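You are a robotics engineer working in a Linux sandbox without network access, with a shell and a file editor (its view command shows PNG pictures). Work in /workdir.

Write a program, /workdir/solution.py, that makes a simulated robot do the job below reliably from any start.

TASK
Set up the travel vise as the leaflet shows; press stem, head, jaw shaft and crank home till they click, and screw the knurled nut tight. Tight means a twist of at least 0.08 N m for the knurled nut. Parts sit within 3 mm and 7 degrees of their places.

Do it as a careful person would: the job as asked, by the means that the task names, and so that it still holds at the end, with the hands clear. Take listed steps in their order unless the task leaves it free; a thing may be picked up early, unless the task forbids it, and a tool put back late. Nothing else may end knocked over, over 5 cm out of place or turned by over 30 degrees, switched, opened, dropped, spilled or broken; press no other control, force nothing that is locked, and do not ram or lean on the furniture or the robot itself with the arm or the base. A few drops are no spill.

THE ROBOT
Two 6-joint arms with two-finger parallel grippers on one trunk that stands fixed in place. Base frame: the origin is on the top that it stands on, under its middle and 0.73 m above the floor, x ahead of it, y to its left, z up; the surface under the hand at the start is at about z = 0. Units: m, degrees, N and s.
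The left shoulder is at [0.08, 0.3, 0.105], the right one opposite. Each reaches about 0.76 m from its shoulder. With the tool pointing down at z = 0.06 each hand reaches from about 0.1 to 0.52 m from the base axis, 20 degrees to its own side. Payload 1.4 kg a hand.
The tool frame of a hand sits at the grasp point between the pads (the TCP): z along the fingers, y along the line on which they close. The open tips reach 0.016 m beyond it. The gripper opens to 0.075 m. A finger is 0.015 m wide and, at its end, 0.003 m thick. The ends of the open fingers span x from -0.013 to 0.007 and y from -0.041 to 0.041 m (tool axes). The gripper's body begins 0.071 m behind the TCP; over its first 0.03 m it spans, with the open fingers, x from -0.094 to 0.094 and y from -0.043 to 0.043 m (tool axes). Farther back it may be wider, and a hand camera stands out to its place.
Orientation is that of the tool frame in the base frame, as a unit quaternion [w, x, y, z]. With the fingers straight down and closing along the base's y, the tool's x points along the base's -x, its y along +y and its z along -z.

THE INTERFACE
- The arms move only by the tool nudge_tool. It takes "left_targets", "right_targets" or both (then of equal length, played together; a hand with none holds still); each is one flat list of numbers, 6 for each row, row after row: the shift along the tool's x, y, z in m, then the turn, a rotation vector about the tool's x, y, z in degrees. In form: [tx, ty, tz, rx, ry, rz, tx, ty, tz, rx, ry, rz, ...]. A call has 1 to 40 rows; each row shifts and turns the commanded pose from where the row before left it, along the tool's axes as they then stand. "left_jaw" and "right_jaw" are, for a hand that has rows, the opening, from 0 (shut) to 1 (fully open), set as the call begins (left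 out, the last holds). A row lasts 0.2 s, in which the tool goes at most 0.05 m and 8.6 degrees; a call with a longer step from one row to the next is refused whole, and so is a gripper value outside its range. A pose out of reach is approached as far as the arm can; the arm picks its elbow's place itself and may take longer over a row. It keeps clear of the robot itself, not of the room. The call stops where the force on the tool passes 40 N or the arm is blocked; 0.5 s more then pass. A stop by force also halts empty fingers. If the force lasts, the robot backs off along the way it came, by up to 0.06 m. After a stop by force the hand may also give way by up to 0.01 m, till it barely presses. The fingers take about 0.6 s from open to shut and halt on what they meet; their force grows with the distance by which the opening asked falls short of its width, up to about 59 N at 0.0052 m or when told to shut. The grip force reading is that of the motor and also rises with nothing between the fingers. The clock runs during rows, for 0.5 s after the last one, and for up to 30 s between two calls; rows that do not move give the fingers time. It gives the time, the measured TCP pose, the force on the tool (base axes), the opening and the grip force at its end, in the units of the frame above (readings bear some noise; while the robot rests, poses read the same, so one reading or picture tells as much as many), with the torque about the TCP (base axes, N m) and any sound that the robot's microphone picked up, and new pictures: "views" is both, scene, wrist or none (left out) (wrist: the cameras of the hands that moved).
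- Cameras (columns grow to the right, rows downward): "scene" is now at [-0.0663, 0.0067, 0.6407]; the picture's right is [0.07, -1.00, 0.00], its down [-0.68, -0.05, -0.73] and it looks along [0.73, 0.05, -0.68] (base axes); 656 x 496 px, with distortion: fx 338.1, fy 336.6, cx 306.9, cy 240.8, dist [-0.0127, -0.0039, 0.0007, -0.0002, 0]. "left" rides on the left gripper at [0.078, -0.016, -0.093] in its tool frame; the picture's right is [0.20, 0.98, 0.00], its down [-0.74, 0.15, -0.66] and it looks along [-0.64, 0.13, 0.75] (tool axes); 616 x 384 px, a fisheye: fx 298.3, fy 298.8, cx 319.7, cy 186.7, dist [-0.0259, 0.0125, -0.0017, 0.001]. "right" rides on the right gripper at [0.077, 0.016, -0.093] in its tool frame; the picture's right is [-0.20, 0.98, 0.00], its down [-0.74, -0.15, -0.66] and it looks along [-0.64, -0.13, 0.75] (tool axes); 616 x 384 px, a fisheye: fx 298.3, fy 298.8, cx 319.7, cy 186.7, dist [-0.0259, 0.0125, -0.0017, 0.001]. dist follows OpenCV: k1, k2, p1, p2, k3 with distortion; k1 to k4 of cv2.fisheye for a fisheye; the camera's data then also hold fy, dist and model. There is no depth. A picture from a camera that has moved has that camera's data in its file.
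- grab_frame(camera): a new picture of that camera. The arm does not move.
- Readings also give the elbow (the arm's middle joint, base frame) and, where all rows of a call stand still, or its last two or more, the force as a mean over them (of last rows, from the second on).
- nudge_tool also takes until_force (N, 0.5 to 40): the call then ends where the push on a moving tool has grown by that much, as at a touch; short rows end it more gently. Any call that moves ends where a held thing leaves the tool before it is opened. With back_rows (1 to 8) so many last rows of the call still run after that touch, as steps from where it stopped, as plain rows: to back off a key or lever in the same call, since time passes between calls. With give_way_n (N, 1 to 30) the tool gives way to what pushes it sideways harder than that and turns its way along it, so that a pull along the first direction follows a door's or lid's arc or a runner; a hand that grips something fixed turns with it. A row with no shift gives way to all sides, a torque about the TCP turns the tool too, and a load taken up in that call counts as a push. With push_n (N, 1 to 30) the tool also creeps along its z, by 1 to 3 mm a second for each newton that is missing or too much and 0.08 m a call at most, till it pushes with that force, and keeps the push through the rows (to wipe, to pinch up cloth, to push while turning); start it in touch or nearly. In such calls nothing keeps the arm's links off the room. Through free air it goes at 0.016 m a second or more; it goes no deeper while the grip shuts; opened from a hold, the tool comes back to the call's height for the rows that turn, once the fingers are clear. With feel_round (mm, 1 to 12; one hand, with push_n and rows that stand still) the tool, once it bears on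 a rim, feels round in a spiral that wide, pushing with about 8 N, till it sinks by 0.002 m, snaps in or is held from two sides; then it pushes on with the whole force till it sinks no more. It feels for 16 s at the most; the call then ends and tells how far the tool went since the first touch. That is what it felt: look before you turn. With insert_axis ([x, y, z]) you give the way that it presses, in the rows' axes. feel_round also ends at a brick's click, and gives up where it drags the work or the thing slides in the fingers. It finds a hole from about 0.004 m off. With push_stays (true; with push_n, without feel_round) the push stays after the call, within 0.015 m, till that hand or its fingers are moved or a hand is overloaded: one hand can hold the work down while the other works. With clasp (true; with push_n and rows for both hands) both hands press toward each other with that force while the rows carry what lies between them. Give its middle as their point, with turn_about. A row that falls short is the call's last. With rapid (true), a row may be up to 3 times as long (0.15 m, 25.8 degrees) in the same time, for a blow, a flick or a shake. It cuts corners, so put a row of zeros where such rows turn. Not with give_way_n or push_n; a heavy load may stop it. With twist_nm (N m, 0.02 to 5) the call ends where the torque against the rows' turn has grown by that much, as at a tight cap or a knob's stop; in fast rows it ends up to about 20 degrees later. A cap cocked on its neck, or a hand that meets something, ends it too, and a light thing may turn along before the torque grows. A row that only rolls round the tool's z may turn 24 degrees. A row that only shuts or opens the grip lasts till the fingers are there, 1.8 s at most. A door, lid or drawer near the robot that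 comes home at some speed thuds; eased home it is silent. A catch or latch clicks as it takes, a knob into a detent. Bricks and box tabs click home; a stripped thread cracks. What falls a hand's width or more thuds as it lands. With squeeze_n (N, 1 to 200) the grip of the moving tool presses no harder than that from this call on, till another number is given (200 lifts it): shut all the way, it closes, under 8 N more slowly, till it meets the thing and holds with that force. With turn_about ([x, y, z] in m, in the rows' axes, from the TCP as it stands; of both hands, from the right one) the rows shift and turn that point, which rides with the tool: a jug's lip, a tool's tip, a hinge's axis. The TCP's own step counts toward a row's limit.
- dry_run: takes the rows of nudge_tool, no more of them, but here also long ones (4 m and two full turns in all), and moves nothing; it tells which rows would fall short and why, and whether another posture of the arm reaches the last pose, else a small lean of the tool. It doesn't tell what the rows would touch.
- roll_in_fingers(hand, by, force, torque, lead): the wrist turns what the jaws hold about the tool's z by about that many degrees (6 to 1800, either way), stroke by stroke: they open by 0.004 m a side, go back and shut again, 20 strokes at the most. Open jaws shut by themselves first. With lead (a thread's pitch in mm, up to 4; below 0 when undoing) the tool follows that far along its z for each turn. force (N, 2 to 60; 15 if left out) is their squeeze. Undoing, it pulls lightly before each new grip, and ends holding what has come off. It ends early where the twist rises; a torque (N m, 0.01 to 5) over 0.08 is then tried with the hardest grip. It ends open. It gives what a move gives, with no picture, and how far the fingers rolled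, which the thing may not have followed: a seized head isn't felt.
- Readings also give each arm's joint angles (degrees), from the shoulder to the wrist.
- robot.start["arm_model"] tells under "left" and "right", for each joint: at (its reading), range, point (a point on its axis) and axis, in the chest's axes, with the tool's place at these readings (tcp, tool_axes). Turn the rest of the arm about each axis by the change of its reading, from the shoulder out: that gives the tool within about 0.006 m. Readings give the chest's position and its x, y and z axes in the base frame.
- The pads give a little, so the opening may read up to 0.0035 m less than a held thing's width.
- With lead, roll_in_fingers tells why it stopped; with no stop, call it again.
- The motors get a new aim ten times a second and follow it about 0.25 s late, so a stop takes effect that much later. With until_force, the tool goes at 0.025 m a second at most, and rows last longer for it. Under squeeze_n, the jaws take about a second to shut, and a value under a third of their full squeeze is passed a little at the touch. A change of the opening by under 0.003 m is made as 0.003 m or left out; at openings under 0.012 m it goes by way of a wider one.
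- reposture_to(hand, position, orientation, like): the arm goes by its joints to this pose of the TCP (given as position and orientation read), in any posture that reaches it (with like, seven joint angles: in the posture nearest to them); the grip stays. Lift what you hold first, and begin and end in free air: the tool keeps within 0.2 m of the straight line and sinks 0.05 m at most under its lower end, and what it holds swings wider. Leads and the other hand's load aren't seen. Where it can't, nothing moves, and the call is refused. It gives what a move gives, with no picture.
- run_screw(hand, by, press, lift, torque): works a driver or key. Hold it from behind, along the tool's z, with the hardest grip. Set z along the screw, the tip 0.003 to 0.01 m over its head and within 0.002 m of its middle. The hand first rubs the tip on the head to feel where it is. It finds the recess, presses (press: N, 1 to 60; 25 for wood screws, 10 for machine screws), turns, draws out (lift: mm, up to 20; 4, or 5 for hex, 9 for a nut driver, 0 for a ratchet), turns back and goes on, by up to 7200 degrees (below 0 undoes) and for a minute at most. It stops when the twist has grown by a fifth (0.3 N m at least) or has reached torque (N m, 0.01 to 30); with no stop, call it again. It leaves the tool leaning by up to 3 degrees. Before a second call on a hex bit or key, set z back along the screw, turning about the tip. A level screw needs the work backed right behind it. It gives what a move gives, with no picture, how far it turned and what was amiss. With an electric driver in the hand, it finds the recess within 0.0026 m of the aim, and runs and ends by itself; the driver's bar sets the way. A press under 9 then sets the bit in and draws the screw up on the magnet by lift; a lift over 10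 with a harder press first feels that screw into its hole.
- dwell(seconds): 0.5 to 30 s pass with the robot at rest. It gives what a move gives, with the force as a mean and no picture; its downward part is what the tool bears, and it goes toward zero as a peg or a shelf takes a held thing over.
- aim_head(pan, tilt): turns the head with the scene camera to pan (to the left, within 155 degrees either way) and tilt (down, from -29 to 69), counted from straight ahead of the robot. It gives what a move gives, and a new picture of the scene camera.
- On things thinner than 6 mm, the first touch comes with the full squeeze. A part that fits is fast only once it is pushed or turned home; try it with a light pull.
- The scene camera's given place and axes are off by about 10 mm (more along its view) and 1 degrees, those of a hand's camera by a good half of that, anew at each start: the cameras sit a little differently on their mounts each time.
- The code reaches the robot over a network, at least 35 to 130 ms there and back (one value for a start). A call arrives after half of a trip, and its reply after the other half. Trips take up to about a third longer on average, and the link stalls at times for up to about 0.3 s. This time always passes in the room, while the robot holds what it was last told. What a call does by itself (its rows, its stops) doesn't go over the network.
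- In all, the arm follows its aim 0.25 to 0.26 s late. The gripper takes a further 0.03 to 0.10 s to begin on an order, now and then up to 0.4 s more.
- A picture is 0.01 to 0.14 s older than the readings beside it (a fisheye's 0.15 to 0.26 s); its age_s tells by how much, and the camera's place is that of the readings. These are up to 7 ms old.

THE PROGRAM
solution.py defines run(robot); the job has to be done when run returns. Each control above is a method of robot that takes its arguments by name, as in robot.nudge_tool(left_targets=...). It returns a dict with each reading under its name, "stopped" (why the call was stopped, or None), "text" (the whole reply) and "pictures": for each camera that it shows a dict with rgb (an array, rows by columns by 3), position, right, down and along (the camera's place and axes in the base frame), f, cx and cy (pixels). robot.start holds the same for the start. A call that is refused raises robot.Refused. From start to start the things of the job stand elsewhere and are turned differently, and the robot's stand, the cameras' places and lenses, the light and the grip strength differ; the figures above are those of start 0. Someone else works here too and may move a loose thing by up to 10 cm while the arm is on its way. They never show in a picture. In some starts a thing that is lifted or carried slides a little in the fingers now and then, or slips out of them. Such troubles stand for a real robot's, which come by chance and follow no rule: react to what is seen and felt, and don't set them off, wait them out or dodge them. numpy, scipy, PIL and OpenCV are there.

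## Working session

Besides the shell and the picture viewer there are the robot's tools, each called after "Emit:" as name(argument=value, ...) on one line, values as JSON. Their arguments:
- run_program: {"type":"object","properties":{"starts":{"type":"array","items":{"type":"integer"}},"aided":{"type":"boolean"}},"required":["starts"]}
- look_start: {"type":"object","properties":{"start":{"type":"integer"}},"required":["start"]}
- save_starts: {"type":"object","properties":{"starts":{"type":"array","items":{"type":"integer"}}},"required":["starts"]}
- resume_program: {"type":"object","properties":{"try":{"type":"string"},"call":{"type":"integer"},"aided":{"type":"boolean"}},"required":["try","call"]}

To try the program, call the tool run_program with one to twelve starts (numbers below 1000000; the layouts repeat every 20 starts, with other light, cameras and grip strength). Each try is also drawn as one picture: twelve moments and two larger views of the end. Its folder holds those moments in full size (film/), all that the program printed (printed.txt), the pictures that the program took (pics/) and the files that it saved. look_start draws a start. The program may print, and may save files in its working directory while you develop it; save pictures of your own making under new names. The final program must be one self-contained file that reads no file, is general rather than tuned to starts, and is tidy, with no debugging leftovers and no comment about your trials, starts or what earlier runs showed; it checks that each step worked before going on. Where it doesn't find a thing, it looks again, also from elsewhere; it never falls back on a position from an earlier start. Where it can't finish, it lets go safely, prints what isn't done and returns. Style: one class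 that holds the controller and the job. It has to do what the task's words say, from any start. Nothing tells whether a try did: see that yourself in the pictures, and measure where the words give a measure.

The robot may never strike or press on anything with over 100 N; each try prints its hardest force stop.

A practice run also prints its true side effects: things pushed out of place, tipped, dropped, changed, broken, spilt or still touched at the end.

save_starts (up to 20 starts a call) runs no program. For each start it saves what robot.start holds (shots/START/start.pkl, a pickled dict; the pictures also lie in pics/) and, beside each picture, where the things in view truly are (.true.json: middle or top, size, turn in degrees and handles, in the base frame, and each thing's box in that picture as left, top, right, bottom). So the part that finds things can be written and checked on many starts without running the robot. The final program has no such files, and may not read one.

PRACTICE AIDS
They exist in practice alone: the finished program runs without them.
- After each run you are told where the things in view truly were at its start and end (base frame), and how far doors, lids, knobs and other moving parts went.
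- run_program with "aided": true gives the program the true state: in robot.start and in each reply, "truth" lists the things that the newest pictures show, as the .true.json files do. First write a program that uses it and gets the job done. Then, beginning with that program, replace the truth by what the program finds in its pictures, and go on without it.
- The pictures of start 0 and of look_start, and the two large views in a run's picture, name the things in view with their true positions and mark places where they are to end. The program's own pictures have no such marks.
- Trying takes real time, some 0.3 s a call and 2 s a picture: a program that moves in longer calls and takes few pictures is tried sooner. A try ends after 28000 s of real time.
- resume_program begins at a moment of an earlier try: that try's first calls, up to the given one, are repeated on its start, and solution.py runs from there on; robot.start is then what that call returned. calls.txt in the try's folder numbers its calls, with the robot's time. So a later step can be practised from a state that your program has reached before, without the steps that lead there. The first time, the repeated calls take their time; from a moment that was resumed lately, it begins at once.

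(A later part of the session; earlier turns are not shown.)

Emit:
run_program(starts=[9,10,11,12,13,14,15,16,17,18,19,1], aided=true)

```text
start 9: the program ran to its end; ended at 1525 s after 1118 calls; force stops 0; side effects: none; picture: runs/051_start9/film.png
truly, at the start (base frame, m): vise pedestal middle [0.301, 0.178, 0.016], turned 144.0 degrees; brass sleeve middle [0.411, 0.047, 0.018], turned -69.0 degrees; bobbin rest middle [0.202, -0.222, 0.023], turned 30.0 degrees; sight screen middle [0.512, -0.342, 0.033], turned 72.0 degrees; square stem middle [0.485, 0.17, 0.06], turned -90.0 degrees; vise head middle [0.506, 0.241, 0.011], turned -67.0 degrees; jaw shaft middle [0.305, -0.03, 0.024], turned 90.0 degrees; rotary crank middle [0.472, 0.101, 0.008], turned -120.0 degrees; knurled nut middle [0.391, -0.116, 0.007], turned 144.0 degrees; sun gear middle [0.39, 0.315, 0.021], turned -80.0 degrees; crank knob middle [0.318, 0.312, 0.01], turned -90.0 degrees; planet gear middle [0.475, 0.325, 0.006], turned -67.0 degrees; planet gear middle [0.405, 0.39, 0.006], turned -44.0 degrees; crank arm middle [0.314, 0.397, 0.009], turned -102.0 degrees; planet gear middle [0.485, 0.405, 0.006], turned -90.0 degrees; pin cap middle [0.303, 0.49, 0.006], turned -90.0 degrees
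truly, at the end (base frame, m): vise pedestal middle [0.203, -0.093, 0.016], turned -76.0 degrees; brass sleeve middle [0.195, -0.059, 0.05], turned -77.0 degrees; bobbin rest middle [0.21, -0.121, 0.089], turned -77.0 degrees; sight screen middle [0.227, -0.109, 0.113], turned -77.0 degrees; square stem middle [0.195, -0.059, 0.066], turned -167.0 degrees; vise head middle [0.195, -0.059, 0.129], turned -79.0 degrees; jaw shaft middle [0.201, -0.09, 0.134], turned 13.0 degrees; rotary crank middle [0.189, -0.026, 0.12], turned 81.0 degrees; knurled nut middle [0.195, -0.059, 0.151], turned 100.0 degrees; crank arm middle [0.314, 0.397, 0.009], turned -102.0 degrees; crank knob middle [0.318, 0.312, 0.01], turned -90.0 degrees; pin cap middle [0.303, 0.49, 0.006], turned -90.0 degrees; sun gear middle [0.39, 0.315, 0.021], turned -80.0 degrees; planet gear middle [0.405, 0.39, 0.006], turned -44.0 degrees; pin cap middle [0.299, 0.545, 0.006], turned -90.0 degrees; gear base middle [0.41, 0.54, 0.018], turned -90.0 degrees
the pedestal is in place
the stem is in place
the sleeve is in place
the rest is in place
the screen is in place
trouble: stopped in row 2 (left hand): the held thing left the tool; the commanded pose is now the measured one
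the head is in place
the shaft is in place
the crank is in place
the nut is in place
the vise is set up

start 10: the program ran to its end; ended at 1513 s after 1143 calls; force stops 0; side effects: none; picture: runs/051_start10/film.png
truly, at the start (base frame, m): vise pedestal middle [0.4, -0.058, 0.016], turned -96.0 degrees; brass sleeve middle [0.329, 0.105, 0.018], turned 116.0 degrees; bobbin rest middle [0.188, -0.095, 0.023], turned -87.0 degrees; sight screen middle [0.409, -0.256, 0.033], turned 129.0 degrees; square stem middle [0.485, 0.17, 0.06], turned -90.0 degrees; vise head middle [0.5, 0.049, 0.011], turned -46.0 degrees; jaw shaft middle [0.305, -0.03, 0.024], turned 90.0 degrees; rotary crank middle [0.284, 0.188, 0.008], turned -81.0 degrees; knurled nut middle [0.425, 0.132, 0.007], turned -173.0 degrees; sun gear middle [0.39, 0.315, 0.021], turned -80.0 degrees; crank knob middle [0.318, 0.312, 0.01], turned -90.0 degrees; planet gear middle [0.475, 0.325, 0.006], turned -67.0 degrees; planet gear middle [0.405, 0.39, 0.006], turned -44.0 degrees; crank arm middle [0.314, 0.397, 0.009], turned -102.0 degrees; planet gear middle [0.485, 0.405, 0.006], turned -90.0 degrees; pin cap middle [0.303, 0.49, 0.006], turned -90.0 degrees
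truly, at the end (base frame, m): vise pedestal middle [0.184, -0.096, 0.016], turned -78.0 degrees; brass sleeve middle [0.176, -0.061, 0.05], turned 103.0 degrees; bobbin rest middle [0.19, -0.124, 0.089], turned -78.0 degrees; sight screen middle [0.207, -0.112, 0.113], turned -78.0 degrees; square stem middle [0.176, -0.061, 0.066], turned -168.0 degrees; vise head middle [0.176, -0.062, 0.129], turned -79.0 degrees; jaw shaft middle [0.182, -0.093, 0.134], turned 136.0 degrees; rotary crank middle [0.171, -0.029, 0.121], turned 37.0 degrees; knurled nut middle [0.177, -0.062, 0.151], turned 174.0 degrees; crank arm middle [0.314, 0.397, 0.009], turned -102.0 degrees; crank knob middle [0.318, 0.312, 0.01], turned -90.0 degrees; pin cap middle [0.303, 0.49, 0.006], turned -90.0 degrees; sun gear middle [0.39, 0.315, 0.021], turned -80.0 degrees; planet gear middle [0.405, 0.39, 0.006], turned -44.0 degrees; pin cap middle [0.299, 0.545, 0.006], turned -90.0 degrees; gear base middle [0.41, 0.54, 0.018], turned -90.0 degrees
the pedestal is in place
the stem is in place
the sleeve is in place
the rest is in place
the screen is in place
the head is in place
the shaft is in place
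the crank is in place
the nut is in place
the vise is set up

start 11: the program ran to its end; ended at 1427 s after 1102 calls; force stops 0; side effects: none; picture: runs/051_start11/film.png
truly, at the start (base frame, m): vise pedestal middle [0.404, -0.166, 0.016], turned 89.0 degrees; brass sleeve middle [0.479, -0.255, 0.018], turned 107.0 degrees; bobbin rest middle [0.207, -0.088, 0.023], turned 22.0 degrees; sight screen middle [0.381, -0.377, 0.033], turned -33.0 degrees; square stem middle [0.485, 0.07, 0.06], turned -90.0 degrees; vise head middle [0.465, -0.017, 0.011], turned -89.0 degrees; jaw shaft middle [0.305, -0.13, 0.024], turned 90.0 degrees; rotary crank middle [0.409, 0.1, 0.008], turned 29.0 degrees; knurled nut middle [0.349, -0.029, 0.007], turned 157.0 degrees; planet gear middle [0.405, 0.29, 0.006], turned -44.0 degrees; sun gear middle [0.39, 0.215, 0.021], turned -80.0 degrees; crank arm middle [0.314, 0.297, 0.009], turned -102.0 degrees; planet gear middle [0.485, 0.305, 0.006], turned -90.0 degrees; planet gear middle [0.475, 0.225, 0.006], turned -67.0 degrees; crank knob middle [0.318, 0.212, 0.01], turned -90.0 degrees; pin cap middle [0.303, 0.39, 0.006], turned -90.0 degrees
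truly, at the end (base frame, m): vise pedestal middle [0.193, -0.093, 0.016], turned -79.0 degrees; brass sleeve middle [0.186, -0.059, 0.05], turned 101.0 degrees; bobbin rest middle [0.198, -0.122, 0.089], turned -80.0 degrees; sight screen middle [0.215, -0.111, 0.113], turned -80.0 degrees; vise head middle [0.186, -0.059, 0.129], turned -82.0 degrees; jaw shaft middle [0.19, -0.091, 0.134], turned 8.0 degrees; rotary crank middle [0.181, -0.027, 0.12], turned 9.0 degrees; knurled nut middle [0.186, -0.059, 0.151], turned 104.0 degrees; pin cap middle [0.303, 0.39, 0.006], turned -90.0 degrees; pin cap middle [0.299, 0.445, 0.006], turned -90.0 degrees; crank arm middle [0.314, 0.297, 0.009], turned -102.0 degrees; gear base middle [0.41, 0.44, 0.018], turned -90.0 degrees; planet gear middle [0.405, 0.29, 0.006], turned -44.0 degrees; crank knob middle [0.318, 0.212, 0.01], turned -90.0 degrees; sun gear middle [0.39, 0.215, 0.021], turned -80.0 degrees; planet gear middle [0.485, 0.305, 0.006], turned -90.0 degrees
the pedestal is in place
the stem is in place
the sleeve is in place
the rest is in place
the screen is in place
the head is in place
the shaft is in place
the crank is in place
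the nut is in place
the vise is set up

start 12: the program ran to its end; ended at 1449 s after 1056 calls; force stops 0; side effects: none; picture: runs/051_start12/film.png
truly, at the start (base frame, m): vise pedestal middle [0.419, -0.216, 0.016], turned 138.0 degrees; brass sleeve middle [0.44, 0.035, 0.018], turned -139.0 degrees; bobbin rest middle [0.245, -0.36, 0.023], turned -105.0 degrees; sight screen middle [0.443, -0.441, 0.033], turned 156.0 degrees; square stem middle [0.485, -0.03, 0.06], turned -90.0 degrees; vise head middle [0.226, -0.173, 0.011], turned 175.0 degrees; jaw shaft middle [0.305, -0.23, 0.024], turned 90.0 degrees; rotary crank middle [0.252, -0.031, 0.008], turned 78.0 degrees; knurled nut middle [0.586, 0.026, 0.007], turned -75.0 degrees; gear base middle [0.41, 0.34, 0.018], turned -90.0 degrees; pin cap middle [0.303, 0.29, 0.006], turned -90.0 degrees; planet gear middle [0.405, 0.19, 0.006], turned -44.0 degrees; pin cap middle [0.299, 0.345, 0.006], turned -90.0 degrees; planet gear middle [0.485, 0.205, 0.006], turned -90.0 degrees; crank arm middle [0.314, 0.197, 0.009], turned -102.0 degrees; sun gear middle [0.39, 0.115, 0.021], turned -80.0 degrees
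truly, at the end (base frame, m): vise pedestal middle [0.192, -0.094, 0.016], turned -77.0 degrees; brass sleeve middle [0.184, -0.06, 0.05], turned -167.0 degrees; bobbin rest middle [0.199, -0.123, 0.089], turned -77.0 degrees; sight screen middle [0.216, -0.111, 0.113], turned -77.0 degrees; vise head middle [0.184, -0.06, 0.129], turned -79.0 degrees; jaw shaft middle [0.19, -0.092, 0.134], turned 179.0 degrees; rotary crank middle [0.178, -0.028, 0.12], turned 75.0 degrees; knurled nut middle [0.184, -0.061, 0.151], turned -125.0 degrees; pin cap middle [0.299, 0.345, 0.006], turned -90.0 degrees; pin cap middle [0.303, 0.29, 0.006], turned -90.0 degrees; planet carrier middle [0.328, 0.508, 0.004], turned -65.0 degrees; gear base middle [0.41, 0.34, 0.018], turned -90.0 degrees; crank arm middle [0.314, 0.197, 0.009], turned -102.0 degrees; ring gear middle [0.45, 0.53, 0.006], turned -76.0 degrees; planet gear middle [0.405, 0.19, 0.006], turned -44.0 degrees; crank knob middle [0.318, 0.112, 0.01], turned -90.0 degrees
the pedestal is in place
the stem is in place
the sleeve is in place
the rest is in place
the screen is in place
the head is in place
the shaft is in place
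the crank is in place
the nut is in place
the vise is set up

start 13: the program ran to its end; ended at 674 s after 561 calls; force stops 0; side effects: none; picture: runs/051_start13/film.png
truly, at the start (base frame, m): vise pedestal middle [0.128, -0.008, 0.016], turned 77.0 degrees; brass sleeve middle [0.303, -0.043, 0.018], turned -54.0 degrees; bobbin rest middle [0.378, -0.267, 0.023], turned -89.0 degrees; sight screen middle [0.403, -0.03, 0.033], turned -140.0 degrees; square stem middle [0.435, 0.22, 0.06], turned -90.0 degrees; vise head middle [0.331, 0.101, 0.011], turned -163.0 degrees; jaw shaft middle [0.255, 0.02, 0.024], turned 90.0 degrees; rotary crank middle [0.223, 0.193, 0.008], turned 39.0 degrees; knurled nut middle [0.16, 0.099, 0.007], turned -81.0 degrees; sun gear middle [0.34, 0.365, 0.021], turned -80.0 degrees; planet gear middle [0.425, 0.375, 0.006], turned -67.0 degrees; crank knob middle [0.268, 0.362, 0.01], turned -90.0 degrees; planet gear middle [0.355, 0.44, 0.006], turned -44.0 degrees; planet gear middle [0.435, 0.455, 0.006], turned -90.0 degrees; crank arm middle [0.264, 0.447, 0.009], turned -102.0 degrees; pin cap middle [0.253, 0.54, 0.006], turned -90.0 degrees
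truly, at the end (base frame, m): vise pedestal middle [0.195, -0.092, 0.016], turned -73.0 degrees; brass sleeve middle [0.185, -0.058, 0.05], turned -75.0 degrees; bobbin rest middle [0.201, -0.12, 0.089], turned -76.0 degrees; sight screen middle [0.218, -0.108, 0.113], turned -76.0 degrees; square stem middle [0.185, -0.058, 0.066], turned -166.0 degrees; vise head middle [0.185, -0.058, 0.129], turned -73.0 degrees; jaw shaft middle [0.362, 0.108, 0.009], turned -118.0 degrees; rotary crank middle [0.223, 0.193, 0.008], turned 39.0 degrees; knurled nut middle [0.359, 0.008, 0.007], turned -89.0 degrees; travel vise leaflet middle [0.594, 0.03, 0.133], turned -90.0 degrees; sun gear middle [0.34, 0.365, 0.021], turned -80.0 degrees; crank knob middle [0.268, 0.362, 0.01], turned -90.0 degrees; planet gear middle [0.425, 0.375, 0.006], turned -67.0 degrees; planet gear middle [0.355, 0.44, 0.006], turned -44.0 degrees; planet gear middle [0.435, 0.455, 0.006], turned -90.0 degrees; crank arm middle [0.264, 0.447, 0.009], turned -102.0 degrees
the pedestal is in place
the stem is in place
the sleeve is in place
the rest is in place
the screen is in place
the head is in place

start 14: the program ran to its end; ended at 1821 s after 1354 calls; force stops 0; side effects: none; picture: runs/051_start14/film.png
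truly, at the start (base frame, m): vise pedestal middle [0.448, -0.023, 0.016], turned -113.0 degrees; brass sleeve middle [0.405, 0.152, 0.018], turned 141.0 degrees; bobbin rest middle [0.222, -0.148, 0.023], turned -110.0 degrees; sight screen middle [0.448, -0.229, 0.033], turned -109.0 degrees; square stem middle [0.485, 0.17, 0.06], turned -90.0 degrees; vise head middle [0.293, 0.209, 0.011], turned 25.0 degrees; jaw shaft middle [0.305, -0.03, 0.024], turned 90.0 degrees; rotary crank middle [0.374, 0.207, 0.008], turned -165.0 degrees; knurled nut middle [0.172, -0.031, 0.007], turned -33.0 degrees; sun gear middle [0.39, 0.315, 0.021], turned -80.0 degrees; crank knob middle [0.318, 0.312, 0.01], turned -90.0 degrees; planet gear middle [0.475, 0.325, 0.006], turned -67.0 degrees; planet gear middle [0.405, 0.39, 0.006], turned -44.0 degrees; crank arm middle [0.314, 0.397, 0.009], turned -102.0 degrees; planet gear middle [0.485, 0.405, 0.006], turned -90.0 degrees; pin cap middle [0.303, 0.49, 0.006], turned -90.0 degrees
truly, at the end (base frame, m): vise pedestal middle [0.192, -0.092, 0.016], turned -81.0 degrees; brass sleeve middle [0.186, -0.058, 0.05], turned 99.0 degrees; bobbin rest middle [0.196, -0.121, 0.089], turned -82.0 degrees; sight screen middle [0.213, -0.111, 0.113], turned -82.0 degrees; square stem middle [0.186, -0.058, 0.066], turned -172.0 degrees; vise head middle [0.186, -0.058, 0.129], turned -84.0 degrees; jaw shaft middle [0.189, -0.09, 0.134], turned 51.0 degrees; rotary crank middle [0.183, -0.025, 0.12], turned 83.0 degrees; knurled nut middle [0.186, -0.058, 0.151], turned -101.0 degrees; crank arm middle [0.314, 0.397, 0.009], turned -102.0 degrees; crank knob middle [0.318, 0.312, 0.01], turned -90.0 degrees; pin cap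 middle [0.303, 0.49, 0.006], turned -90.0 degrees; sun gear middle [0.39, 0.315, 0.021], turned -80.0 degrees; planet gear middle [0.405, 0.39, 0.006], turned -44.0 degrees; pin cap middle [0.299, 0.545, 0.006], turned -90.0 degrees; gear base middle [0.41, 0.54, 0.018], turned -90.0 degrees
the pedestal is in place
the stem is in place
trouble: stopped in row 18 (left hand): the held thing left the tool; the commanded pose is now the measured one
the sleeve is in place
trouble: a pose was out of reach
the rest is in place
the screen is in place
the head is in place
the shaft is in place
the crank is in place
trouble: the nut did not go in
the nut is in place
the vise is set up

start 15: the program ran to its end; ended at 684 s after 553 calls; force stops 0; side effects: none; picture: runs/051_start15/film.png
truly, at the start (base frame, m): vise pedestal middle [0.446, -0.103, 0.016], turned -96.0 degrees; brass sleeve middle [0.427, 0.056, 0.018], turned 149.0 degrees; bobbin rest middle [0.454, -0.46, 0.023], turned -14.0 degrees; sight screen middle [0.319, -0.324, 0.033], turned 177.0 degrees; square stem middle [0.485, 0.07, 0.06], turned -90.0 degrees; vise head middle [0.537, 0.161, 0.011], turned 172.0 degrees; jaw shaft middle [0.305, -0.13, 0.024], turned 90.0 degrees; rotary crank middle [0.312, 0.003, 0.008], turned 137.0 degrees; knurled nut middle [0.293, -0.235, 0.007], turned 69.0 degrees; planet gear middle [0.405, 0.29, 0.006], turned -44.0 degrees; sun gear middle [0.39, 0.215, 0.021], turned -80.0 degrees; crank arm middle [0.314, 0.297, 0.009], turned -102.0 degrees; planet gear middle [0.485, 0.305, 0.006], turned -90.0 degrees; planet gear middle [0.475, 0.225, 0.006], turned -67.0 degrees; crank knob middle [0.318, 0.212, 0.01], turned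 -90.0 degrees; pin cap middle [0.303, 0.39, 0.006], turned -90.0 degrees
truly, at the end (base frame, m): vise pedestal middle [0.203, -0.099, 0.016], turned -76.0 degrees; brass sleeve middle [0.194, -0.065, 0.05], turned 105.0 degrees; bobbin rest middle [0.209, -0.127, 0.089], turned -77.0 degrees; sight screen middle [0.226, -0.116, 0.113], turned -77.0 degrees; square stem middle [0.194, -0.065, 0.066], turned -167.0 degrees; vise head middle [0.194, -0.065, 0.129], turned -76.0 degrees; jaw shaft middle [0.305, -0.13, 0.024], turned 90.0 degrees; rotary crank middle [0.312, 0.003, 0.008], turned 137.0 degrees; knurled nut middle [0.425, -0.253, 0.007], turned 70.0 degrees; pin cap middle [0.303, 0.39, 0.006], turned -90.0 degrees; pin cap middle [0.299, 0.445, 0.006], turned -90.0 degrees; crank arm middle [0.314, 0.297, 0.009], turned -102.0 degrees; gear base middle [0.41, 0.44, 0.018], turned -90.0 degrees; planet gear middle [0.405, 0.29, 0.006], turned -44.0 degrees; crank knob middle [0.318, 0.212, 0.01], turned -90.0 degrees; sun gear middle [0.39, 0.215, 0.021], turned -80.0 degrees
the pedestal is in place
the stem is in place
the sleeve is in place
the rest is in place
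the screen is in place
the head is in place
trouble: the right arm found no clear way
trouble: the right arm found no clear way
trouble: the right arm found no clear way
trouble: the right arm found no clear way
trouble: the right arm found no clear way
trouble: the right arm found no clear way
trouble: the right arm found no clear way
trouble: the right arm found no clear way
trouble: the right arm found no clear way
trouble: the right arm found no clear way
not done: shaft, crank, nut

start 16: the program ran to its end; ended at 1630 s after 1211 calls; force stops 0; side effects: none; picture: runs/051_start16/film.png
truly, at the start (base frame, m): vise pedestal middle [0.377, 0.035, 0.016], turned 9.0 degrees; brass sleeve middle [0.39, 0.148, 0.018], turned -37.0 degrees; bobbin rest middle [0.239, -0.158, 0.023], turned -28.0 degrees; sight screen middle [0.455, -0.286, 0.033], turned -3.0 degrees; square stem middle [0.435, 0.22, 0.06], turned -90.0 degrees; vise head middle [0.307, 0.179, 0.011], turned -124.0 degrees; jaw shaft middle [0.255, 0.02, 0.024], turned 90.0 degrees; rotary crank middle [0.181, 0.038, 0.008], turned 157.0 degrees; knurled nut middle [0.417, -0.156, 0.007], turned -146.0 degrees; sun gear middle [0.34, 0.365, 0.021], turned -80.0 degrees; planet gear middle [0.425, 0.375, 0.006], turned -67.0 degrees; crank knob middle [0.268, 0.362, 0.01], turned -90.0 degrees; planet gear middle [0.355, 0.44, 0.006], turned -44.0 degrees; planet gear middle [0.435, 0.455, 0.006], turned -90.0 degrees; crank arm middle [0.264, 0.447, 0.009], turned -102.0 degrees; pin cap middle [0.253, 0.54, 0.006], turned -90.0 degrees
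truly, at the end (base frame, m): vise pedestal middle [0.184, -0.095, 0.016], turned -76.0 degrees; brass sleeve middle [0.176, -0.062, 0.05], turned -76.0 degrees; bobbin rest middle [0.191, -0.124, 0.089], turned -76.0 degrees; sight screen middle [0.208, -0.112, 0.113], turned -76.0 degrees; vise head middle [0.176, -0.062, 0.129], turned -78.0 degrees; jaw shaft middle [0.182, -0.093, 0.134], turned 12.0 degrees; rotary crank middle [0.169, -0.029, 0.12], turned 20.0 degrees; knurled nut middle [0.175, -0.062, 0.151], turned -24.0 degrees; crank knob middle [0.268, 0.362, 0.01], turned -90.0 degrees; crank arm middle [0.264, 0.447, 0.009], turned -102.0 degrees; sun gear middle [0.34, 0.365, 0.021], turned -80.0 degrees; planet gear middle [0.355, 0.44, 0.006], turned -44.0 degrees; pin cap middle [0.253, 0.54, 0.006], turned -90.0 degrees; planet gear middle [0.425, 0.375, 0.006], turned -67.0 degrees; planet gear middle [0.435, 0.455, 0.006], turned -90.0 degrees; pin cap middle [0.249, 0.595, 0.006], turned -90.0 degrees
the pedestal is in place
the stem is in place
the sleeve is in place
trouble: the right arm found no clear way
the rest is in place
trouble: stopped in row 16 (right hand): the held thing left the tool; the commanded pose is now the measured one
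the screen is in place
trouble: stopped in row 5 (left hand): the held thing left the tool; the commanded pose is now the measured one
the head is in place
the shaft is in place
the crank is in place
the nut is in place
the vise is set up

start 17: the program ran to its end; ended at 1729 s after 1271 calls; force stops 0; side effects: none; picture: runs/051_start17/film.png
truly, at the start (base frame, m): vise pedestal middle [0.421, -0.026, 0.016], turned -101.0 degrees; brass sleeve middle [0.469, -0.151, 0.018], turned 152.0 degrees; bobbin rest middle [0.243, -0.192, 0.023], turned -8.0 degrees; sight screen middle [0.423, -0.267, 0.033], turned 52.0 degrees; square stem middle [0.485, 0.17, 0.06], turned -90.0 degrees; vise head middle [0.518, -0.068, 0.011], turned -84.0 degrees; jaw shaft middle [0.305, -0.03, 0.024], turned 90.0 degrees; rotary crank middle [0.227, 0.027, 0.008], turned 155.0 degrees; knurled nut middle [0.182, -0.027, 0.007], turned -71.0 degrees; sun gear middle [0.39, 0.315, 0.021], turned -80.0 degrees; crank knob middle [0.318, 0.312, 0.01], turned -90.0 degrees; planet gear middle [0.475, 0.325, 0.006], turned -67.0 degrees; planet gear middle [0.405, 0.39, 0.006], turned -44.0 degrees; crank arm middle [0.314, 0.397, 0.009], turned -102.0 degrees; planet gear middle [0.485, 0.405, 0.006], turned -90.0 degrees; pin cap middle [0.303, 0.49, 0.006], turned -90.0 degrees
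truly, at the end (base frame, m): vise pedestal middle [0.19, -0.092, 0.016], turned -76.0 degrees; brass sleeve middle [0.182, -0.058, 0.05], turned -165.0 degrees; bobbin rest middle [0.199, -0.12, 0.089], turned -75.0 degrees; sight screen middle [0.215, -0.107, 0.113], turned -75.0 degrees; vise head middle [0.182, -0.058, 0.129], turned -77.0 degrees; jaw shaft middle [0.189, -0.089, 0.134], turned 14.0 degrees; rotary crank middle [0.174, -0.026, 0.12], turned 68.0 degrees; knurled nut middle [0.182, -0.058, 0.151], turned -125.0 degrees; crank arm middle [0.314, 0.397, 0.009], turned -102.0 degrees; crank knob middle [0.318, 0.312, 0.01], turned -90.0 degrees; pin cap middle [0.303, 0.49, 0.006], turned -90.0 degrees; sun gear middle [0.39, 0.315, 0.021], turned -80.0 degrees; planet gear middle [0.405, 0.39, 0.006], turned -44.0 degrees; pin cap middle [0.299, 0.545, 0.006], turned -90.0 degrees; gear base middle [0.41, 0.54, 0.018], turned -90.0 degrees; planet gear middle [0.485, 0.405, 0.006], turned -90.0 degrees
the pedestal is in place
the stem is in place
the sleeve is in place
the rest is in place
the screen is in place
the head is in place
the shaft is in place
the crank is in place
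the nut is in place
the vise is set up

start 18: the program ran to its end; ended at 1417 s after 1048 calls; force stops 0; side effects: none; picture: runs/051_start18/film.png
truly, at the start (base frame, m): vise pedestal middle [0.438, -0.356, 0.016], turned -107.0 degrees; brass sleeve middle [0.361, -0.09, 0.018], turned -112.0 degrees; bobbin rest middle [0.195, -0.435, 0.023], turned -97.0 degrees; sight screen middle [0.415, -0.551, 0.033], turned -178.0 degrees; square stem middle [0.485, -0.13, 0.06], turned -90.0 degrees; vise head middle [0.395, -0.148, 0.011], turned 163.0 degrees; jaw shaft middle [0.305, -0.33, 0.024], turned 90.0 degrees; rotary crank middle [0.317, -0.215, 0.008], turned -39.0 degrees; knurled nut middle [0.47, -0.206, 0.007], turned -112.0 degrees; gear base middle [0.41, 0.24, 0.018], turned -90.0 degrees; pin cap middle [0.299, 0.245, 0.006], turned -90.0 degrees; planet carrier middle [0.328, 0.408, 0.004], turned -65.0 degrees; pin cap middle [0.303, 0.19, 0.006], turned -90.0 degrees; ring gear middle [0.45, 0.43, 0.006], turned -76.0 degrees; planet gear middle [0.405, 0.09, 0.006], turned -44.0 degrees; planet gear middle [0.485, 0.105, 0.006], turned -90.0 degrees
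truly, at the end (base frame, m): vise pedestal middle [0.19, -0.097, 0.016], turned -75.0 degrees; brass sleeve middle [0.181, -0.063, 0.05], turned -164.0 degrees; bobbin rest middle [0.198, -0.125, 0.089], turned -75.0 degrees; sight screen middle [0.214, -0.113, 0.113], turned -75.0 degrees; vise head middle [0.181, -0.064, 0.129], turned -76.0 degrees; jaw shaft middle [0.188, -0.095, 0.134], turned 169.0 degrees; rotary crank middle [0.173, -0.031, 0.12], turned 50.0 degrees; knurled nut middle [0.181, -0.064, 0.151], turned -12.0 degrees; planet carrier middle [0.328, 0.408, 0.004], turned -65.0 degrees; pin cap middle [0.299, 0.245, 0.006], turned -90.0 degrees; ring gear middle [0.45, 0.43, 0.006], turned -76.0 degrees; pin cap middle [0.303, 0.19, 0.006], turned -90.0 degrees; gear base middle [0.418, 0.239, 0.018], turned -90.0 degrees; crank arm middle [0.314, 0.097, 0.009], turned -102.0 degrees; travel vise leaflet middle [0.63, -0.367, 0.133], turned -90.0 degrees; planet gear middle [0.405, 0.09, 0.006], turned -44.0 degrees
the pedestal is in place
the stem is in place
the sleeve is in place
the rest is in place
the screen is in place
trouble: the head was not found
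the head is in place
the shaft is in place
the crank is in place
the nut is in place
the vise is set up

start 19: the program ran to its end; ended at 1406 s after 1076 calls; force stops 0; side effects: none; picture: runs/051_start19/film.png
truly, at the start (base frame, m): vise pedestal middle [0.333, 0.21, 0.016], turned -17.0 degrees; brass sleeve middle [0.474, 0.162, 0.018], turned 68.0 degrees; bobbin rest middle [0.235, -0.132, 0.023], turned 14.0 degrees; sight screen middle [0.428, -0.136, 0.033], turned 3.0 degrees; square stem middle [0.485, 0.22, 0.06], turned -90.0 degrees; vise head middle [0.568, 0.297, 0.011], turned -27.0 degrees; jaw shaft middle [0.305, 0.02, 0.024], turned 90.0 degrees; rotary crank middle [0.484, 0.319, 0.008], turned 168.0 degrees; knurled nut middle [0.353, -0.003, 0.007], turned 36.0 degrees; sun gear middle [0.39, 0.365, 0.021], turned -80.0 degrees; crank knob middle [0.318, 0.362, 0.01], turned -90.0 degrees; planet gear middle [0.475, 0.375, 0.006], turned -67.0 degrees; planet gear middle [0.405, 0.44, 0.006], turned -44.0 degrees; crank arm middle [0.314, 0.447, 0.009], turned -102.0 degrees; planet gear middle [0.485, 0.455, 0.006], turned -90.0 degrees; pin cap middle [0.303, 0.54, 0.006], turned -90.0 degrees
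truly, at the end (base frame, m): vise pedestal middle [0.189, -0.095, 0.016], turned -74.0 degrees; brass sleeve middle [0.18, -0.061, 0.05], turned 15.0 degrees; bobbin rest middle [0.198, -0.123, 0.089], turned -74.0 degrees; sight screen middle [0.214, -0.11, 0.113], turned -74.0 degrees; vise head middle [0.18, -0.061, 0.129], turned -76.0 degrees; jaw shaft middle [0.187, -0.092, 0.134], turned 14.0 degrees; rotary crank middle [0.171, -0.029, 0.12], turned -146.0 degrees; knurled nut middle [0.179, -0.061, 0.151], turned -17.0 degrees; crank knob middle [0.318, 0.362, 0.01], turned -90.0 degrees; crank arm middle [0.314, 0.447, 0.009], turned -102.0 degrees; sun gear middle [0.39, 0.365, 0.021], turned -80.0 degrees; pin cap middle [0.303, 0.54, 0.006], turned -90.0 degrees; planet gear middle [0.405, 0.44, 0.006], turned -44.0 degrees; pin cap middle [0.299, 0.595, 0.006], turned -90.0 degrees; planet gear middle [0.475, 0.375, 0.006], turned -67.0 degrees; planet gear middle [0.485, 0.455, 0.006], turned -90.0 degrees
the pedestal is in place
the stem is in place
the sleeve is in place
the rest is in place
the screen is in place
the head is in place
trouble: the shaft was not found
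the shaft is in place
the crank is in place
the nut is in place
the vise is set up

start 1: the program ran to its end; ended at 1569 s after 1141 calls; force stops 0; side effects: none; picture: runs/051_start1/film.png
truly, at the start (base frame, m): vise pedestal middle [0.139, -0.016, 0.016], turned -90.0 degrees; brass sleeve middle [0.205, 0.293, 0.018], turned 168.0 degrees; bobbin rest middle [0.212, -0.185, 0.023], turned -19.0 degrees; sight screen middle [0.335, -0.294, 0.033], turned -4.0 degrees; square stem middle [0.435, 0.22, 0.06], turned -90.0 degrees; vise head middle [0.399, -0.115, 0.011], turned -121.0 degrees; jaw shaft middle [0.255, 0.02, 0.024], turned 90.0 degrees; rotary crank middle [0.295, 0.127, 0.008], turned 48.0 degrees; knurled nut middle [0.254, -0.106, 0.007], turned -123.0 degrees; sun gear middle [0.34, 0.365, 0.021], turned -80.0 degrees; planet gear middle [0.425, 0.375, 0.006], turned -67.0 degrees; crank knob middle [0.268, 0.362, 0.01], turned -90.0 degrees; planet gear middle [0.355, 0.44, 0.006], turned -44.0 degrees; planet gear middle [0.435, 0.455, 0.006], turned -90.0 degrees; crank arm middle [0.264, 0.447, 0.009], turned -102.0 degrees; pin cap middle [0.253, 0.54, 0.006], turned -90.0 degrees
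truly, at the end (base frame, m): vise pedestal middle [0.187, -0.093, 0.016], turned -76.0 degrees; brass sleeve middle [0.179, -0.059, 0.05], turned 13.0 degrees; bobbin rest middle [0.194, -0.121, 0.089], turned -77.0 degrees; sight screen middle [0.211, -0.109, 0.113], turned -77.0 degrees; vise head middle [0.179, -0.059, 0.129], turned -78.0 degrees; jaw shaft middle [0.186, -0.09, 0.134], turned 11.0 degrees; rotary crank middle [0.173, -0.026, 0.12], turned 13.0 degrees; knurled nut middle [0.179, -0.059, 0.151], turned -166.0 degrees; crank knob middle [0.268, 0.362, 0.01], turned -90.0 degrees; sun gear middle [0.34, 0.365, 0.021], turned -80.0 degrees; crank arm middle [0.264, 0.447, 0.009], turned -102.0 degrees; planet gear middle [0.355, 0.44, 0.006], turned -44.0 degrees; pin cap middle [0.253, 0.54, 0.006], turned -90.0 degrees; planet gear middle [0.425, 0.375, 0.006], turned -67.0 degrees; planet gear middle [0.435, 0.455, 0.006], turned -90.0 degrees; pin cap middle [0.249, 0.595, 0.006], turned -90.0 degrees
the pedestal is in place
the stem is in place
the sleeve is in place
the rest is in place
the screen is in place
trouble: stopped in row 8 (left hand): the held thing left the tool; the commanded pose is now the measured one
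the head is in place
trouble: stopped in row 11 (right hand): the held thing left the tool; the commanded pose is now the measured one
the shaft is in place
the crank is in place
the nut is in place
the vise is set up
```

```bash
cd /workdir; python dev/sum.py 12 | cut -c1-1500; tail -3 /tmp/mem.log; sort -k2 -n /tmp/mem.log | tail -1
```

```text
051_start1 ? =overvi(2); ???? L> R> L> L =set_pe(125); L 16N [T-0.1] =stem(59); L [T0.0] =sleeve(76); L [T-1.1] =rest(57); R [T0.5] =screen(52); L> L high221
   !! 425 stopped in row 8 (left hand): the held thing left the tool drive < follow < follow < travel < insert < insert < mount
    R 18N [T-1.2] =head(132); R
   !! 524 stopped in row 11 (right hand): the held thing left the tool drive < follow < follow < travel < insert < insert < mount
    R> R 18N [T-0.2] =shaft(188); R> L seek 18N [T1.4] =crank(150); L> R threadT screw 111 steps 5  6  6 14 16 19 -10 [T-0.2] =nut(299) 
051_start10 L> L> L =set_pe(78); L 14N [T-1.1] =stem(58); L seek [T-1.0] =sleeve(85); L~~ seek [T-0.9] =rest(58); R [T2.2] =screen(59); R> L~~ seek 20N [T-0.2] =head(120); R 16N [T-0.4] =shaft(101); L> L> L> L seek seek 18N [T-1.0] =crank(266); L> R seek threadT screw 112 steps 1 5 4 10 12 19 23 -5 [T-0.1] =nut(315) 
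051_start11 NONE L> R =set_pe(87); L 20N [T-0.2] =stem(75); R seek seek [T-0.2] =sleeve(177); L [T-1.0] =rest(54); R [T0.4] =screen(57); L> L> L seek 18N [T-0.6] =head(153); R high260 18N [T-0.1] =shaft(106); R> L 16N [T1.6] =crank(136); R threadT screw 111 steps  1 2 1 3 15 15 28 -6 [T0.3] =nut(254) 
051_start12 L> R> R =set_pe(109); R [T1.2] L 16N [T-0.0] =stem(80); L seek [T-0.8] =sleeve(80); R [T-0.4] =rest(53); R [T1.3] =screen(62); L> L seek 18N [T-0.8] =head(118); R 16N [T-0.4] =shaft(101); NONE L 18N [T1.3] =crank(141); L> R threadT screw 112 steps 6 6 7 10 17 28 27 -6 [T0.4] =nut(309) 
051_start13 L> R =set_pe(75); L [T2.1] L 20N [T-0.1] =stem(104); L high212 [T-0.1] =sleeve(73); R [T0.6] =rest(87); R [T4.0] =screen(85); L> L seek 20N [T-0.7] =head(101)  L>
  File "solution.py", line 4, in run
  File "/tmp/src_3933994845.py", line 2199, in build
  File "/workdir/dev/hooks.py", line 118, in attempt
  File "/tmp/src_3933994845.py", line 2181, in attempt
  File "/workdir/dev/hooks.py", line 115, in act
  File "/tmp/src_3933994845.py", line 2167, in mount
  File "/tmp/src_3933994845.py", line 1822, in fetch
  File "/tmp/src_3933994845.py", line 1661, in find
  File "/tmp/src_3933994845.py", line 1620, in confirm
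  File "/tmp/src_3933994845.py", line 1620, in <genexpr>
  File "/workdir/dev/hooks.py", line 41, in spot
  File "/tmp/src_3933994845.py", line 1122, in spot
  File "/tmp/src_3933994845.py", line 645, in detect
ValueError: max() iterable argument is empty
051_start14 L> L>? L> L =set_pe(116); L [T1.2] L 22N [T0.3] =stem(89); L high211 THUD
   !! 228 stopped in row 18 (left hand): the held thing left the tool drive < follow < follow < travel < insert < insert < mount
    L [T-1.8] =sleeve(129); L
   !! 342 a pose was out of reach drive < glide < reach_for < pick < fetch < mount
    R [T-1.1] =rest(88); R seek [T1.6] =screen(75); R> L seek 20N [T-0.9] =head(115); R seek 16N [T-0.1] =shaft(114); L> L seek 18N [T0.5] =crank(148); R seek threadF seek threadF seek threadF
   !! 1073 the nut did not go in engage < insert < insert < mount
    R high225 threadT screw 111 steps  6 2 2 2 13 20 25 -5 [T-0.1] =nut(477) 
051_start15 R> R =set_pe(73); L seek [T2.0] L 20N [T-0.0] =stem(95); L high211 seek [T-1.2] =sleeve(86); R [T-0.4] =rest(64); R [T1.7] =screen(54); L> R> L seek 18N [T-0.0] =head(175); R~~
   !! 552 the right arm found no clear way travel < reach_for < pick < fetch < mount
    R~~
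   !! 552 the right arm found no clear way travel < reach_for < pick < fetch < mount
    R~~
   !! 552 the right arm found no clear way travel < reach_for < pick < fetch < mount
    R~~
   !! 552 the right arm found no clear way travel < reach_for < pick < fetch < mount
    R~~
   !! 552 the right arm found no clear way travel < reach_for < pick < fetch < mount
    R>~~
   !! 552 the right arm found no clear way travel < reach_for < pick < fetch < mount
    R~~
   !! 552 the right arm found no clear way travel < reach_for < pick < fetch < mount
    R>~~
   !! 552 the right arm found no clear way travel < reach_for < pick < fetch < mount
    R~~
   !! 552 the right arm found no clear way travel < reach_for < pick < fetch < mount
    R>~~
   !! 552 the right arm found no clear way travel < reach_for < pick < fetch < mount =clear_(4) 
051_start16 L> high264 L> L =set_pe(103); L [T2.1] L 20N [T1.0] =stem(93); L high212 [T-0.0] =sleeve(81); L high245~~~
   !! 324 the right arm found no clear way travel < park < dismiss < insert < insert < mount
    [F47.1] L [T0.1] =rest(76); R
   !! 375 stopped in row 16 (right hand): the held thing left the tool drive < follow < follow < travel < insert < insert < mount
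    NONE NONE L> R> L high237~~ seek [T0.9] =screen(226); L> L
   !! 635 stopped in row 5 (left hand): the held thing left the tool drive < follow < follow < travel < insert < insert < mount
    L high207 seek 22N [T0.6] =head(156); R 16N [T-0.2] =shaft(118); L 18N [T-0.0] =crank(98); R threadT screw 112 steps  4 4 2 9 24 13 16 -5 [T0.1] =nut(257) 
051_start17 ? =overvi(2); ?? R> L> L> L =set_pe(148); L 14N [T0.0] =stem(72); R [T-0.9] =sleeve(109); L [T-1.0] =rest(64); R> L [T0.1] =screen(92); NONE L> L> L> L> L> R> R high269 20N [T-1.3] =head(299); R seek 16N [T-0.5] =shaft(112); L 18N [T1.9] =crank(94); L> R threadT screw 111 steps  0 5 9 2 16 17 24 -5 [T0.0] =nut(278) 
051_start18 R? R =set_pe(36); R 14N [T0.4] =stem(74); L [T-1.2] =sleeve(64); R [T0.3] =rest(56); R [T2.0] =screen(59); R> L>???????????????????
   !! 394 the head was not found find < fetch < mount
    L> R high209 seek 20N [T0.7] =head(238); R high263 16N [T0.2] =shaft(99); R> L 18N [T1.3] =crank(134); R threadT screw 112 steps 7  3  9 14 17 22 -10 [T0.4] =nut(285) 
051_start19 R> L =set_pe(67); L 16N [T-0.4] =stem(68); NONE L [T-1.4] =sleeve(103); R seek [T-0.3] =rest(100); R [T0.5] =screen(59); NONE L> L high218 18N [T-1.0] =head(144); ???????????????????
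   !! 581 the shaft was not found find < fetch < mount
    R 16N [T0.0] =shaft(155); ? L> L 22N [T-0.7] =crank(125); R threadT screw 111 steps  5 4 4 6 16 14 18 -8 [T0.1] =nut(252) 
051_start9 NONE R> L =set_pe(93); L [T4.5] L 18N [T-0.3] =stem(90); L high210 seek [T-2.1] =sleeve(97); R seek [T0.4] =rest(83); R seek [T3.0] =screen(66); L>
   !! 449 stopped in row 2 (left hand): the held thing left the tool drive < glide < settle < settle < put < fetch < mount
    L> L seek 18N [T-1.1] =head(148); R seek 18N [T-0.9] =shaft(114); L> L 18N [T2.3] =crank(133); R high225 seek threadT screw 112 steps  6 1 7 6 14 27 33 -7 [T0.1] =nut(291) 
03:32:34 414 1.41 0.92 1.43 1/128 8476
03:33:04 396 0.85 0.83 1.39 2/128 8482
03:33:34 380 0.52 0.75 1.34 2/128 8488
03:10:03 2509 10.54 3.18 1.33 19/186 7936
```

```bash
cd /workdir; grep -n "checkpoint head " -A8 runs/051_start15/log.txt | cut -c1-220; cat dev/t26.py; cd dev; python t26.py 051_start15:t552 051_start16:t324
```

```text
160:== checkpoint head call 549 t 666.0 offs [[-1.0, 0.3, -0.1, 1.1, 0.0, 1.9], [-0.7, 0.9, -0.8, 3.0, 0.5, 0.9]]
161- look 551 r   
162- spot 551 right shaft True shaf 68 d5.6,1.4 at [295.1, -130.8, 24.1] yaw -90.2 err [-9.9, -0.8, 0.1] tyaw 90.0 tilt 90 0.4s
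163-PLAN shaft right grip 18 seat 23 cost 0.2 open 26 q [21.0, 11.0, 115.0, 56.0, 57.0, -65.0] -> [47.0, -18.0, 115.0, 66.0, 67.0, -52.0] [192.0, -85.0, 136.0] 0.0s
164- route right None 0.0s
165- route right None 0.0s
166-TROUBLE 552 the right arm found no clear way travel < reach_for < pick < fetch < mount
167-== checkpoint t552 call 552 t 676.3 offs [[-1.0, 0.3, -0.1, 1.1, 0.0, 1.9], [-0.7, 0.9, -0.8, 3.0, 0.5, 0.9]]
168-PLAN shaft right grip 18 seat 23 cost 2.2 open 26 q [21.0, 11.0, 115.0, 56.0, 57.0, -65.0] -> [47.0, -18.0, 115.0, 66.0, 67.0, -52.0] [192.0, -85.0, 136.0] 0.5s
from hooks import *
os.chdir('/workdir/v'); LOG[0]=sys.stdout
for r in sys.argv[1:]:
    run,tag=r.split(':')
    j=begin(Record(start={},Refused=Exception),glob.glob(f'/workdir/runs/{run}/state_{tag}.pkl')[0])
    print(r,'ped',j.world('pedestal')[:3,3]*1000 if 'pedestal' in j.things else '')
    for h,a in j.arms.items():
        if np.abs(a.q-PARKED[h]).max()>.1: print('  ',h,'q',np.round(a.q/DEG),'off',np.round(a.offset/DEG,1),'tcp',np.round(j.world(h)[:3,3]*1000),'z',j.world(h)[:3,2],'y',j.world(h)[:3,1],j.held(h),'clear',j.clearance(h,j.angles(h)[None],a.opening,[])*1000)
051_start15:t552 ped [186.5  -64.55   1.68]
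   right q [ -6.  20. 105.  75.  46.  -0.] off [-0.7  0.9 -0.8  3.   0.5  0.9] tcp [ 307. -214.   98.] z [-0.19  0.72 -0.67] y [0.36 0.69 0.63] None clear [30.]
051_start16:t324 ped [180.03 -62.9    0.46]
   left q [-71.  15.  86.  61.  92.   5.] off [-0.5 -0.2 -0.  -1.5  0.   0.6] tcp [180. -60. 135.] z [ 0.07 -0.34 -0.94] y [ 0.97  0.23 -0.01] rest clear [30.]
   right q [109. -57. 140.  57. 140.  62.] off [-2.5  0.7 -0.4  1.3 -0.   0.3] tcp [ 113. -127.  162.] z [ 0.61  0.61 -0.51] y [-0.56  0.79  0.27] None clear [19.79]
```

```bash
cd /workdir; sed -n '/checkpoint screen /,/checkpoint headheld/p' runs/051_start17/log.txt | grep -v "^ look\|^ jaw" | cut -c1-200; echo; sed -n '/checkpoint screen /,/checkpoint headheld/p' runs/051_start18/log.txt | grep -v "^ jaw\|left head False\|right head False" | grep -v "^ look.*pede" | cut -c1-200 | head -50
```

```text
== checkpoint screen call 487 t 654.5 offs [[-0.3, 0.2, -0.2, -0.6, -0.2, -2.5], [-0.3, 0.2, -0.1, 0.2, 1.4, -0.9]]
PLAN head NONE
 spot 522 right head True head 73 d0.7,0.5 at [419.2, -50.4, 10.5] yaw -119.8 err [3.2, -6.4, -0.5] tyaw -119.0 tilt 90 2.5s
PLAN head left grip 133 seat None cost 10.8 open 65 q [-45.0, 45.0, 66.0, 50.0, 85.0, -14.0] -> [-26.0, 5.0, 123.0, 51.0, 70.0, -86.0] [316.0, 197.0, 11.0] 2.0s
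 spot 555 left head True head 83 d1.6,0.6 at [320.3, 199.0, 9.9] yaw -30.1 err [6.3, -3.0, -1.1] tyaw -30.0 tilt 90 1.8s
PLAN head left grip 81 seat None cost 10.8 open 65 q [-31.0, 6.0, 123.0, 52.0, 91.0, 89.0] -> [-26.0, 20.0, 105.0, 55.0, 90.0, 64.0] [369.0, 195.0, 11.0] 1.9s
 spot 586 left head True head 75 d1.6,0.7 at [368.6, 201.0, 9.8] yaw 0.8 err [4.6, -3.0, -1.2] tyaw 1.0 tilt 90 1.5s
PLAN head left grip 79 seat None cost 10.8 open 65 q [-15.0, 13.0, 114.0, 47.0, 109.0, 73.0] -> [-18.0, 3.0, 125.0, 46.0, 109.0, 71.0] [319.0, 195.0, 11.0] 1.6s
 spot 622 left head True head 75 d1.0,0.2 at [319.6, 200.2, 10.1] yaw 0.2 err [5.6, -2.8, -0.9] tyaw 1.0 tilt 90 1.2s
PLAN head left grip 79 seat None cost 10.8 open 65 q [-18.0, 3.0, 125.0, 45.0, 109.0, 70.0] -> [-18.0, 3.0, 125.0, 46.0, 109.0, 71.0] [319.0, 195.0, 11.0] 1.5s
 spot 652 left head True head 74 d1.1,0.2 at [321.9, 200.5, 10.1] yaw 0.0 err [5.9, -2.5, -0.9] tyaw 0.0 tilt 90 2.6s
PLAN head left grip 79 seat None cost 10.8 open 65 q [-18.0, 4.0, 124.0, 45.0, 109.0, 71.0] -> [-37.0, -26.0, 148.0, 56.0, 110.0, 83.0] [166.0, 197.0, 11.0] 2.4s
 spot 681 left head True head 76 d1.4,0.3 at [168.4, 200.3, 10.9] yaw -29.3 err [3.4, -1.7, -0.1] tyaw -29.0 tilt 90 1.5s
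PLAN head right grip 131 seat None cost 7.4 open 65 q [81.0, 31.0, 96.0, 15.0, 103.0, 16.0] -> [-17.0, 25.0, 112.0, 58.0, 52.0, 68.0] [372.0, -250.0, 29.0] 2.0s
 spot 716 right head True head 78 d6.9,0.3 at [371.2, -255.6, 20.9] yaw 179.7 err [-2.8, -5.6, -2.1] tyaw 180.0 tilt 0 0.9s
PLAN head right grip 52 seat 0 cost 0.0 open 46 q [9.0, 4.0, 122.0, 35.0, 93.0, 8.0] -> [60.0, -7.0, 106.0, 67.0, 76.0, -42.0] [184.0, -60.0, 135.0] 0.0s
== checkpoint headheld call 734 t 982.1 offs [[-0.3, 0.3, -0.4, -0.4, -0.1, -2.3], [-0.2, 0.5, -0.4, 0.5, 1.4, -0.8]]

== checkpoint screen call 291 t 370.1 offs [[-0.1, -0.0, 0.1, -0.9, -0.9, -2.3], [0.2, -0.3, -0.1, -0.7, 1.3, -1.7]]
 spot 293 right head True head 78 d0.7,0.0 at [400.8, -151.3, 11.0] yaw 163.3 err [5.8, -3.3, -0.0] tyaw 163.0 tilt 90 0.6s
PLAN head right grip 79 seat None cost 10.8 open 65 q [22.0, 20.0, 104.0, 43.0, 74.0, -50.0] -> [24.0, 16.0, 109.0, 46.0, 72.0, -65.0] [372.0, -145.0, 11.0] 0.7s
 look 300 r head 76 d1.6,0.2  
 look 310 r head 80 d0.8,0.3  
PLAN head left grip 131 seat None cost 7.3 open 53 q [-50.0, 42.0, 77.0, 29.0, 114.0, 33.0] -> [9.0, 21.0, 117.0, 49.0, 129.0, -79.0] [369.0, 200.0, 29.0] 0.7s
 look 333 l head 77 d3.2,0.5; scre 68 d0.8,0.1; rest 79 d0.9,0.8  
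 look 336 l head 77 d0.8,0.3; scre 68; rest 83  
 look 343 l head 79 d0.6,0.5; scre 69 d1.2,0.3  
 look 348 l head 65  
 look 357 l  MISS ['head']
 look 359 l   
 spot 361 scene head True head 54 d1.0,0.1 at [342.6, 185.7, 23.0] yaw 13.4 err [-2.4, -13.3, 4.0] tyaw 6.0 tilt 67 3.2s
 look 363 l   
 spot 364 scene head False None  5.7s
 look 370 l   
 look 374 r   
 look 378 r scre 83 d1.1,0.1; rest 77  
 look 380 l   
 look 382 r   
 look 384 l   
 look 386 r   
 look 388 r   
 look 390 l   
 look 392 r   
 look 394 l   
TROUBLE 394 the head was not found find < fetch < mount
== checkpoint t394 call 394 t 555.4 offs [[0.0, -0.1, 0.2, -1.1, -0.8, -2.1], [0.1, -0.1, -0.2, -0.7, 1.1, -1.7]]
 look 396 r scre 71 d1.7,0.3; rest 83; slee 71  
 spot 399 scene head True head 65 d0.8,0.5 at [349.8, 188.3, 20.8] yaw 7.4 err [4.8, -10.7, 1.8] tyaw 6.0 tilt 67 20.6s
 look 401 l   
 spot 401 left head True head 70 d10.4,1.7 at [349.2, 197.2, 17.7] yaw 5.4 err [4.2, -1.8, -1.3] tyaw 6.0 tilt 67 2.9s
PLAN head left grip 23 seat None cost 3.0 open 46 q [-20.0, 6.0, 120.0, 40.0, 83.0, -25.0] -> [-57.0, 43.0, 67.0, 55.0, 91.0, 3.0] [318.0, -96.0, 22.0] 3.6s
 look 404 l head 76 d1.4,0.4  
 look 408 l head 78 d1.5,0.4  
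 look 413 l head 73  
 look 434 r   
 spot 434 right head True head 77 d4.1,0.9 at [317.3, -99.4, 20.2] yaw -61.4 err [4.3, -0.4, 1.2] tyaw -60.0 tilt 66 3.6s
PLAN head right grip 49 seat 0 cost 0.0 open 46 q [53.0, 24.0, 102.0, 61.0, 104.0, -65.0] -> [42.0, -23.0, 127.0, 47.0, 47.0, -51.0] [186.0, -61.0, 135.0] 0.1s
== checkpoint headheld call 452 t 648.7 offs [[0.1, -0.1, 0.2, -1.2, -0.7, -2.2], [0.2, -0.0, -0.3, -0.7, 1.2, -1.7]]
```

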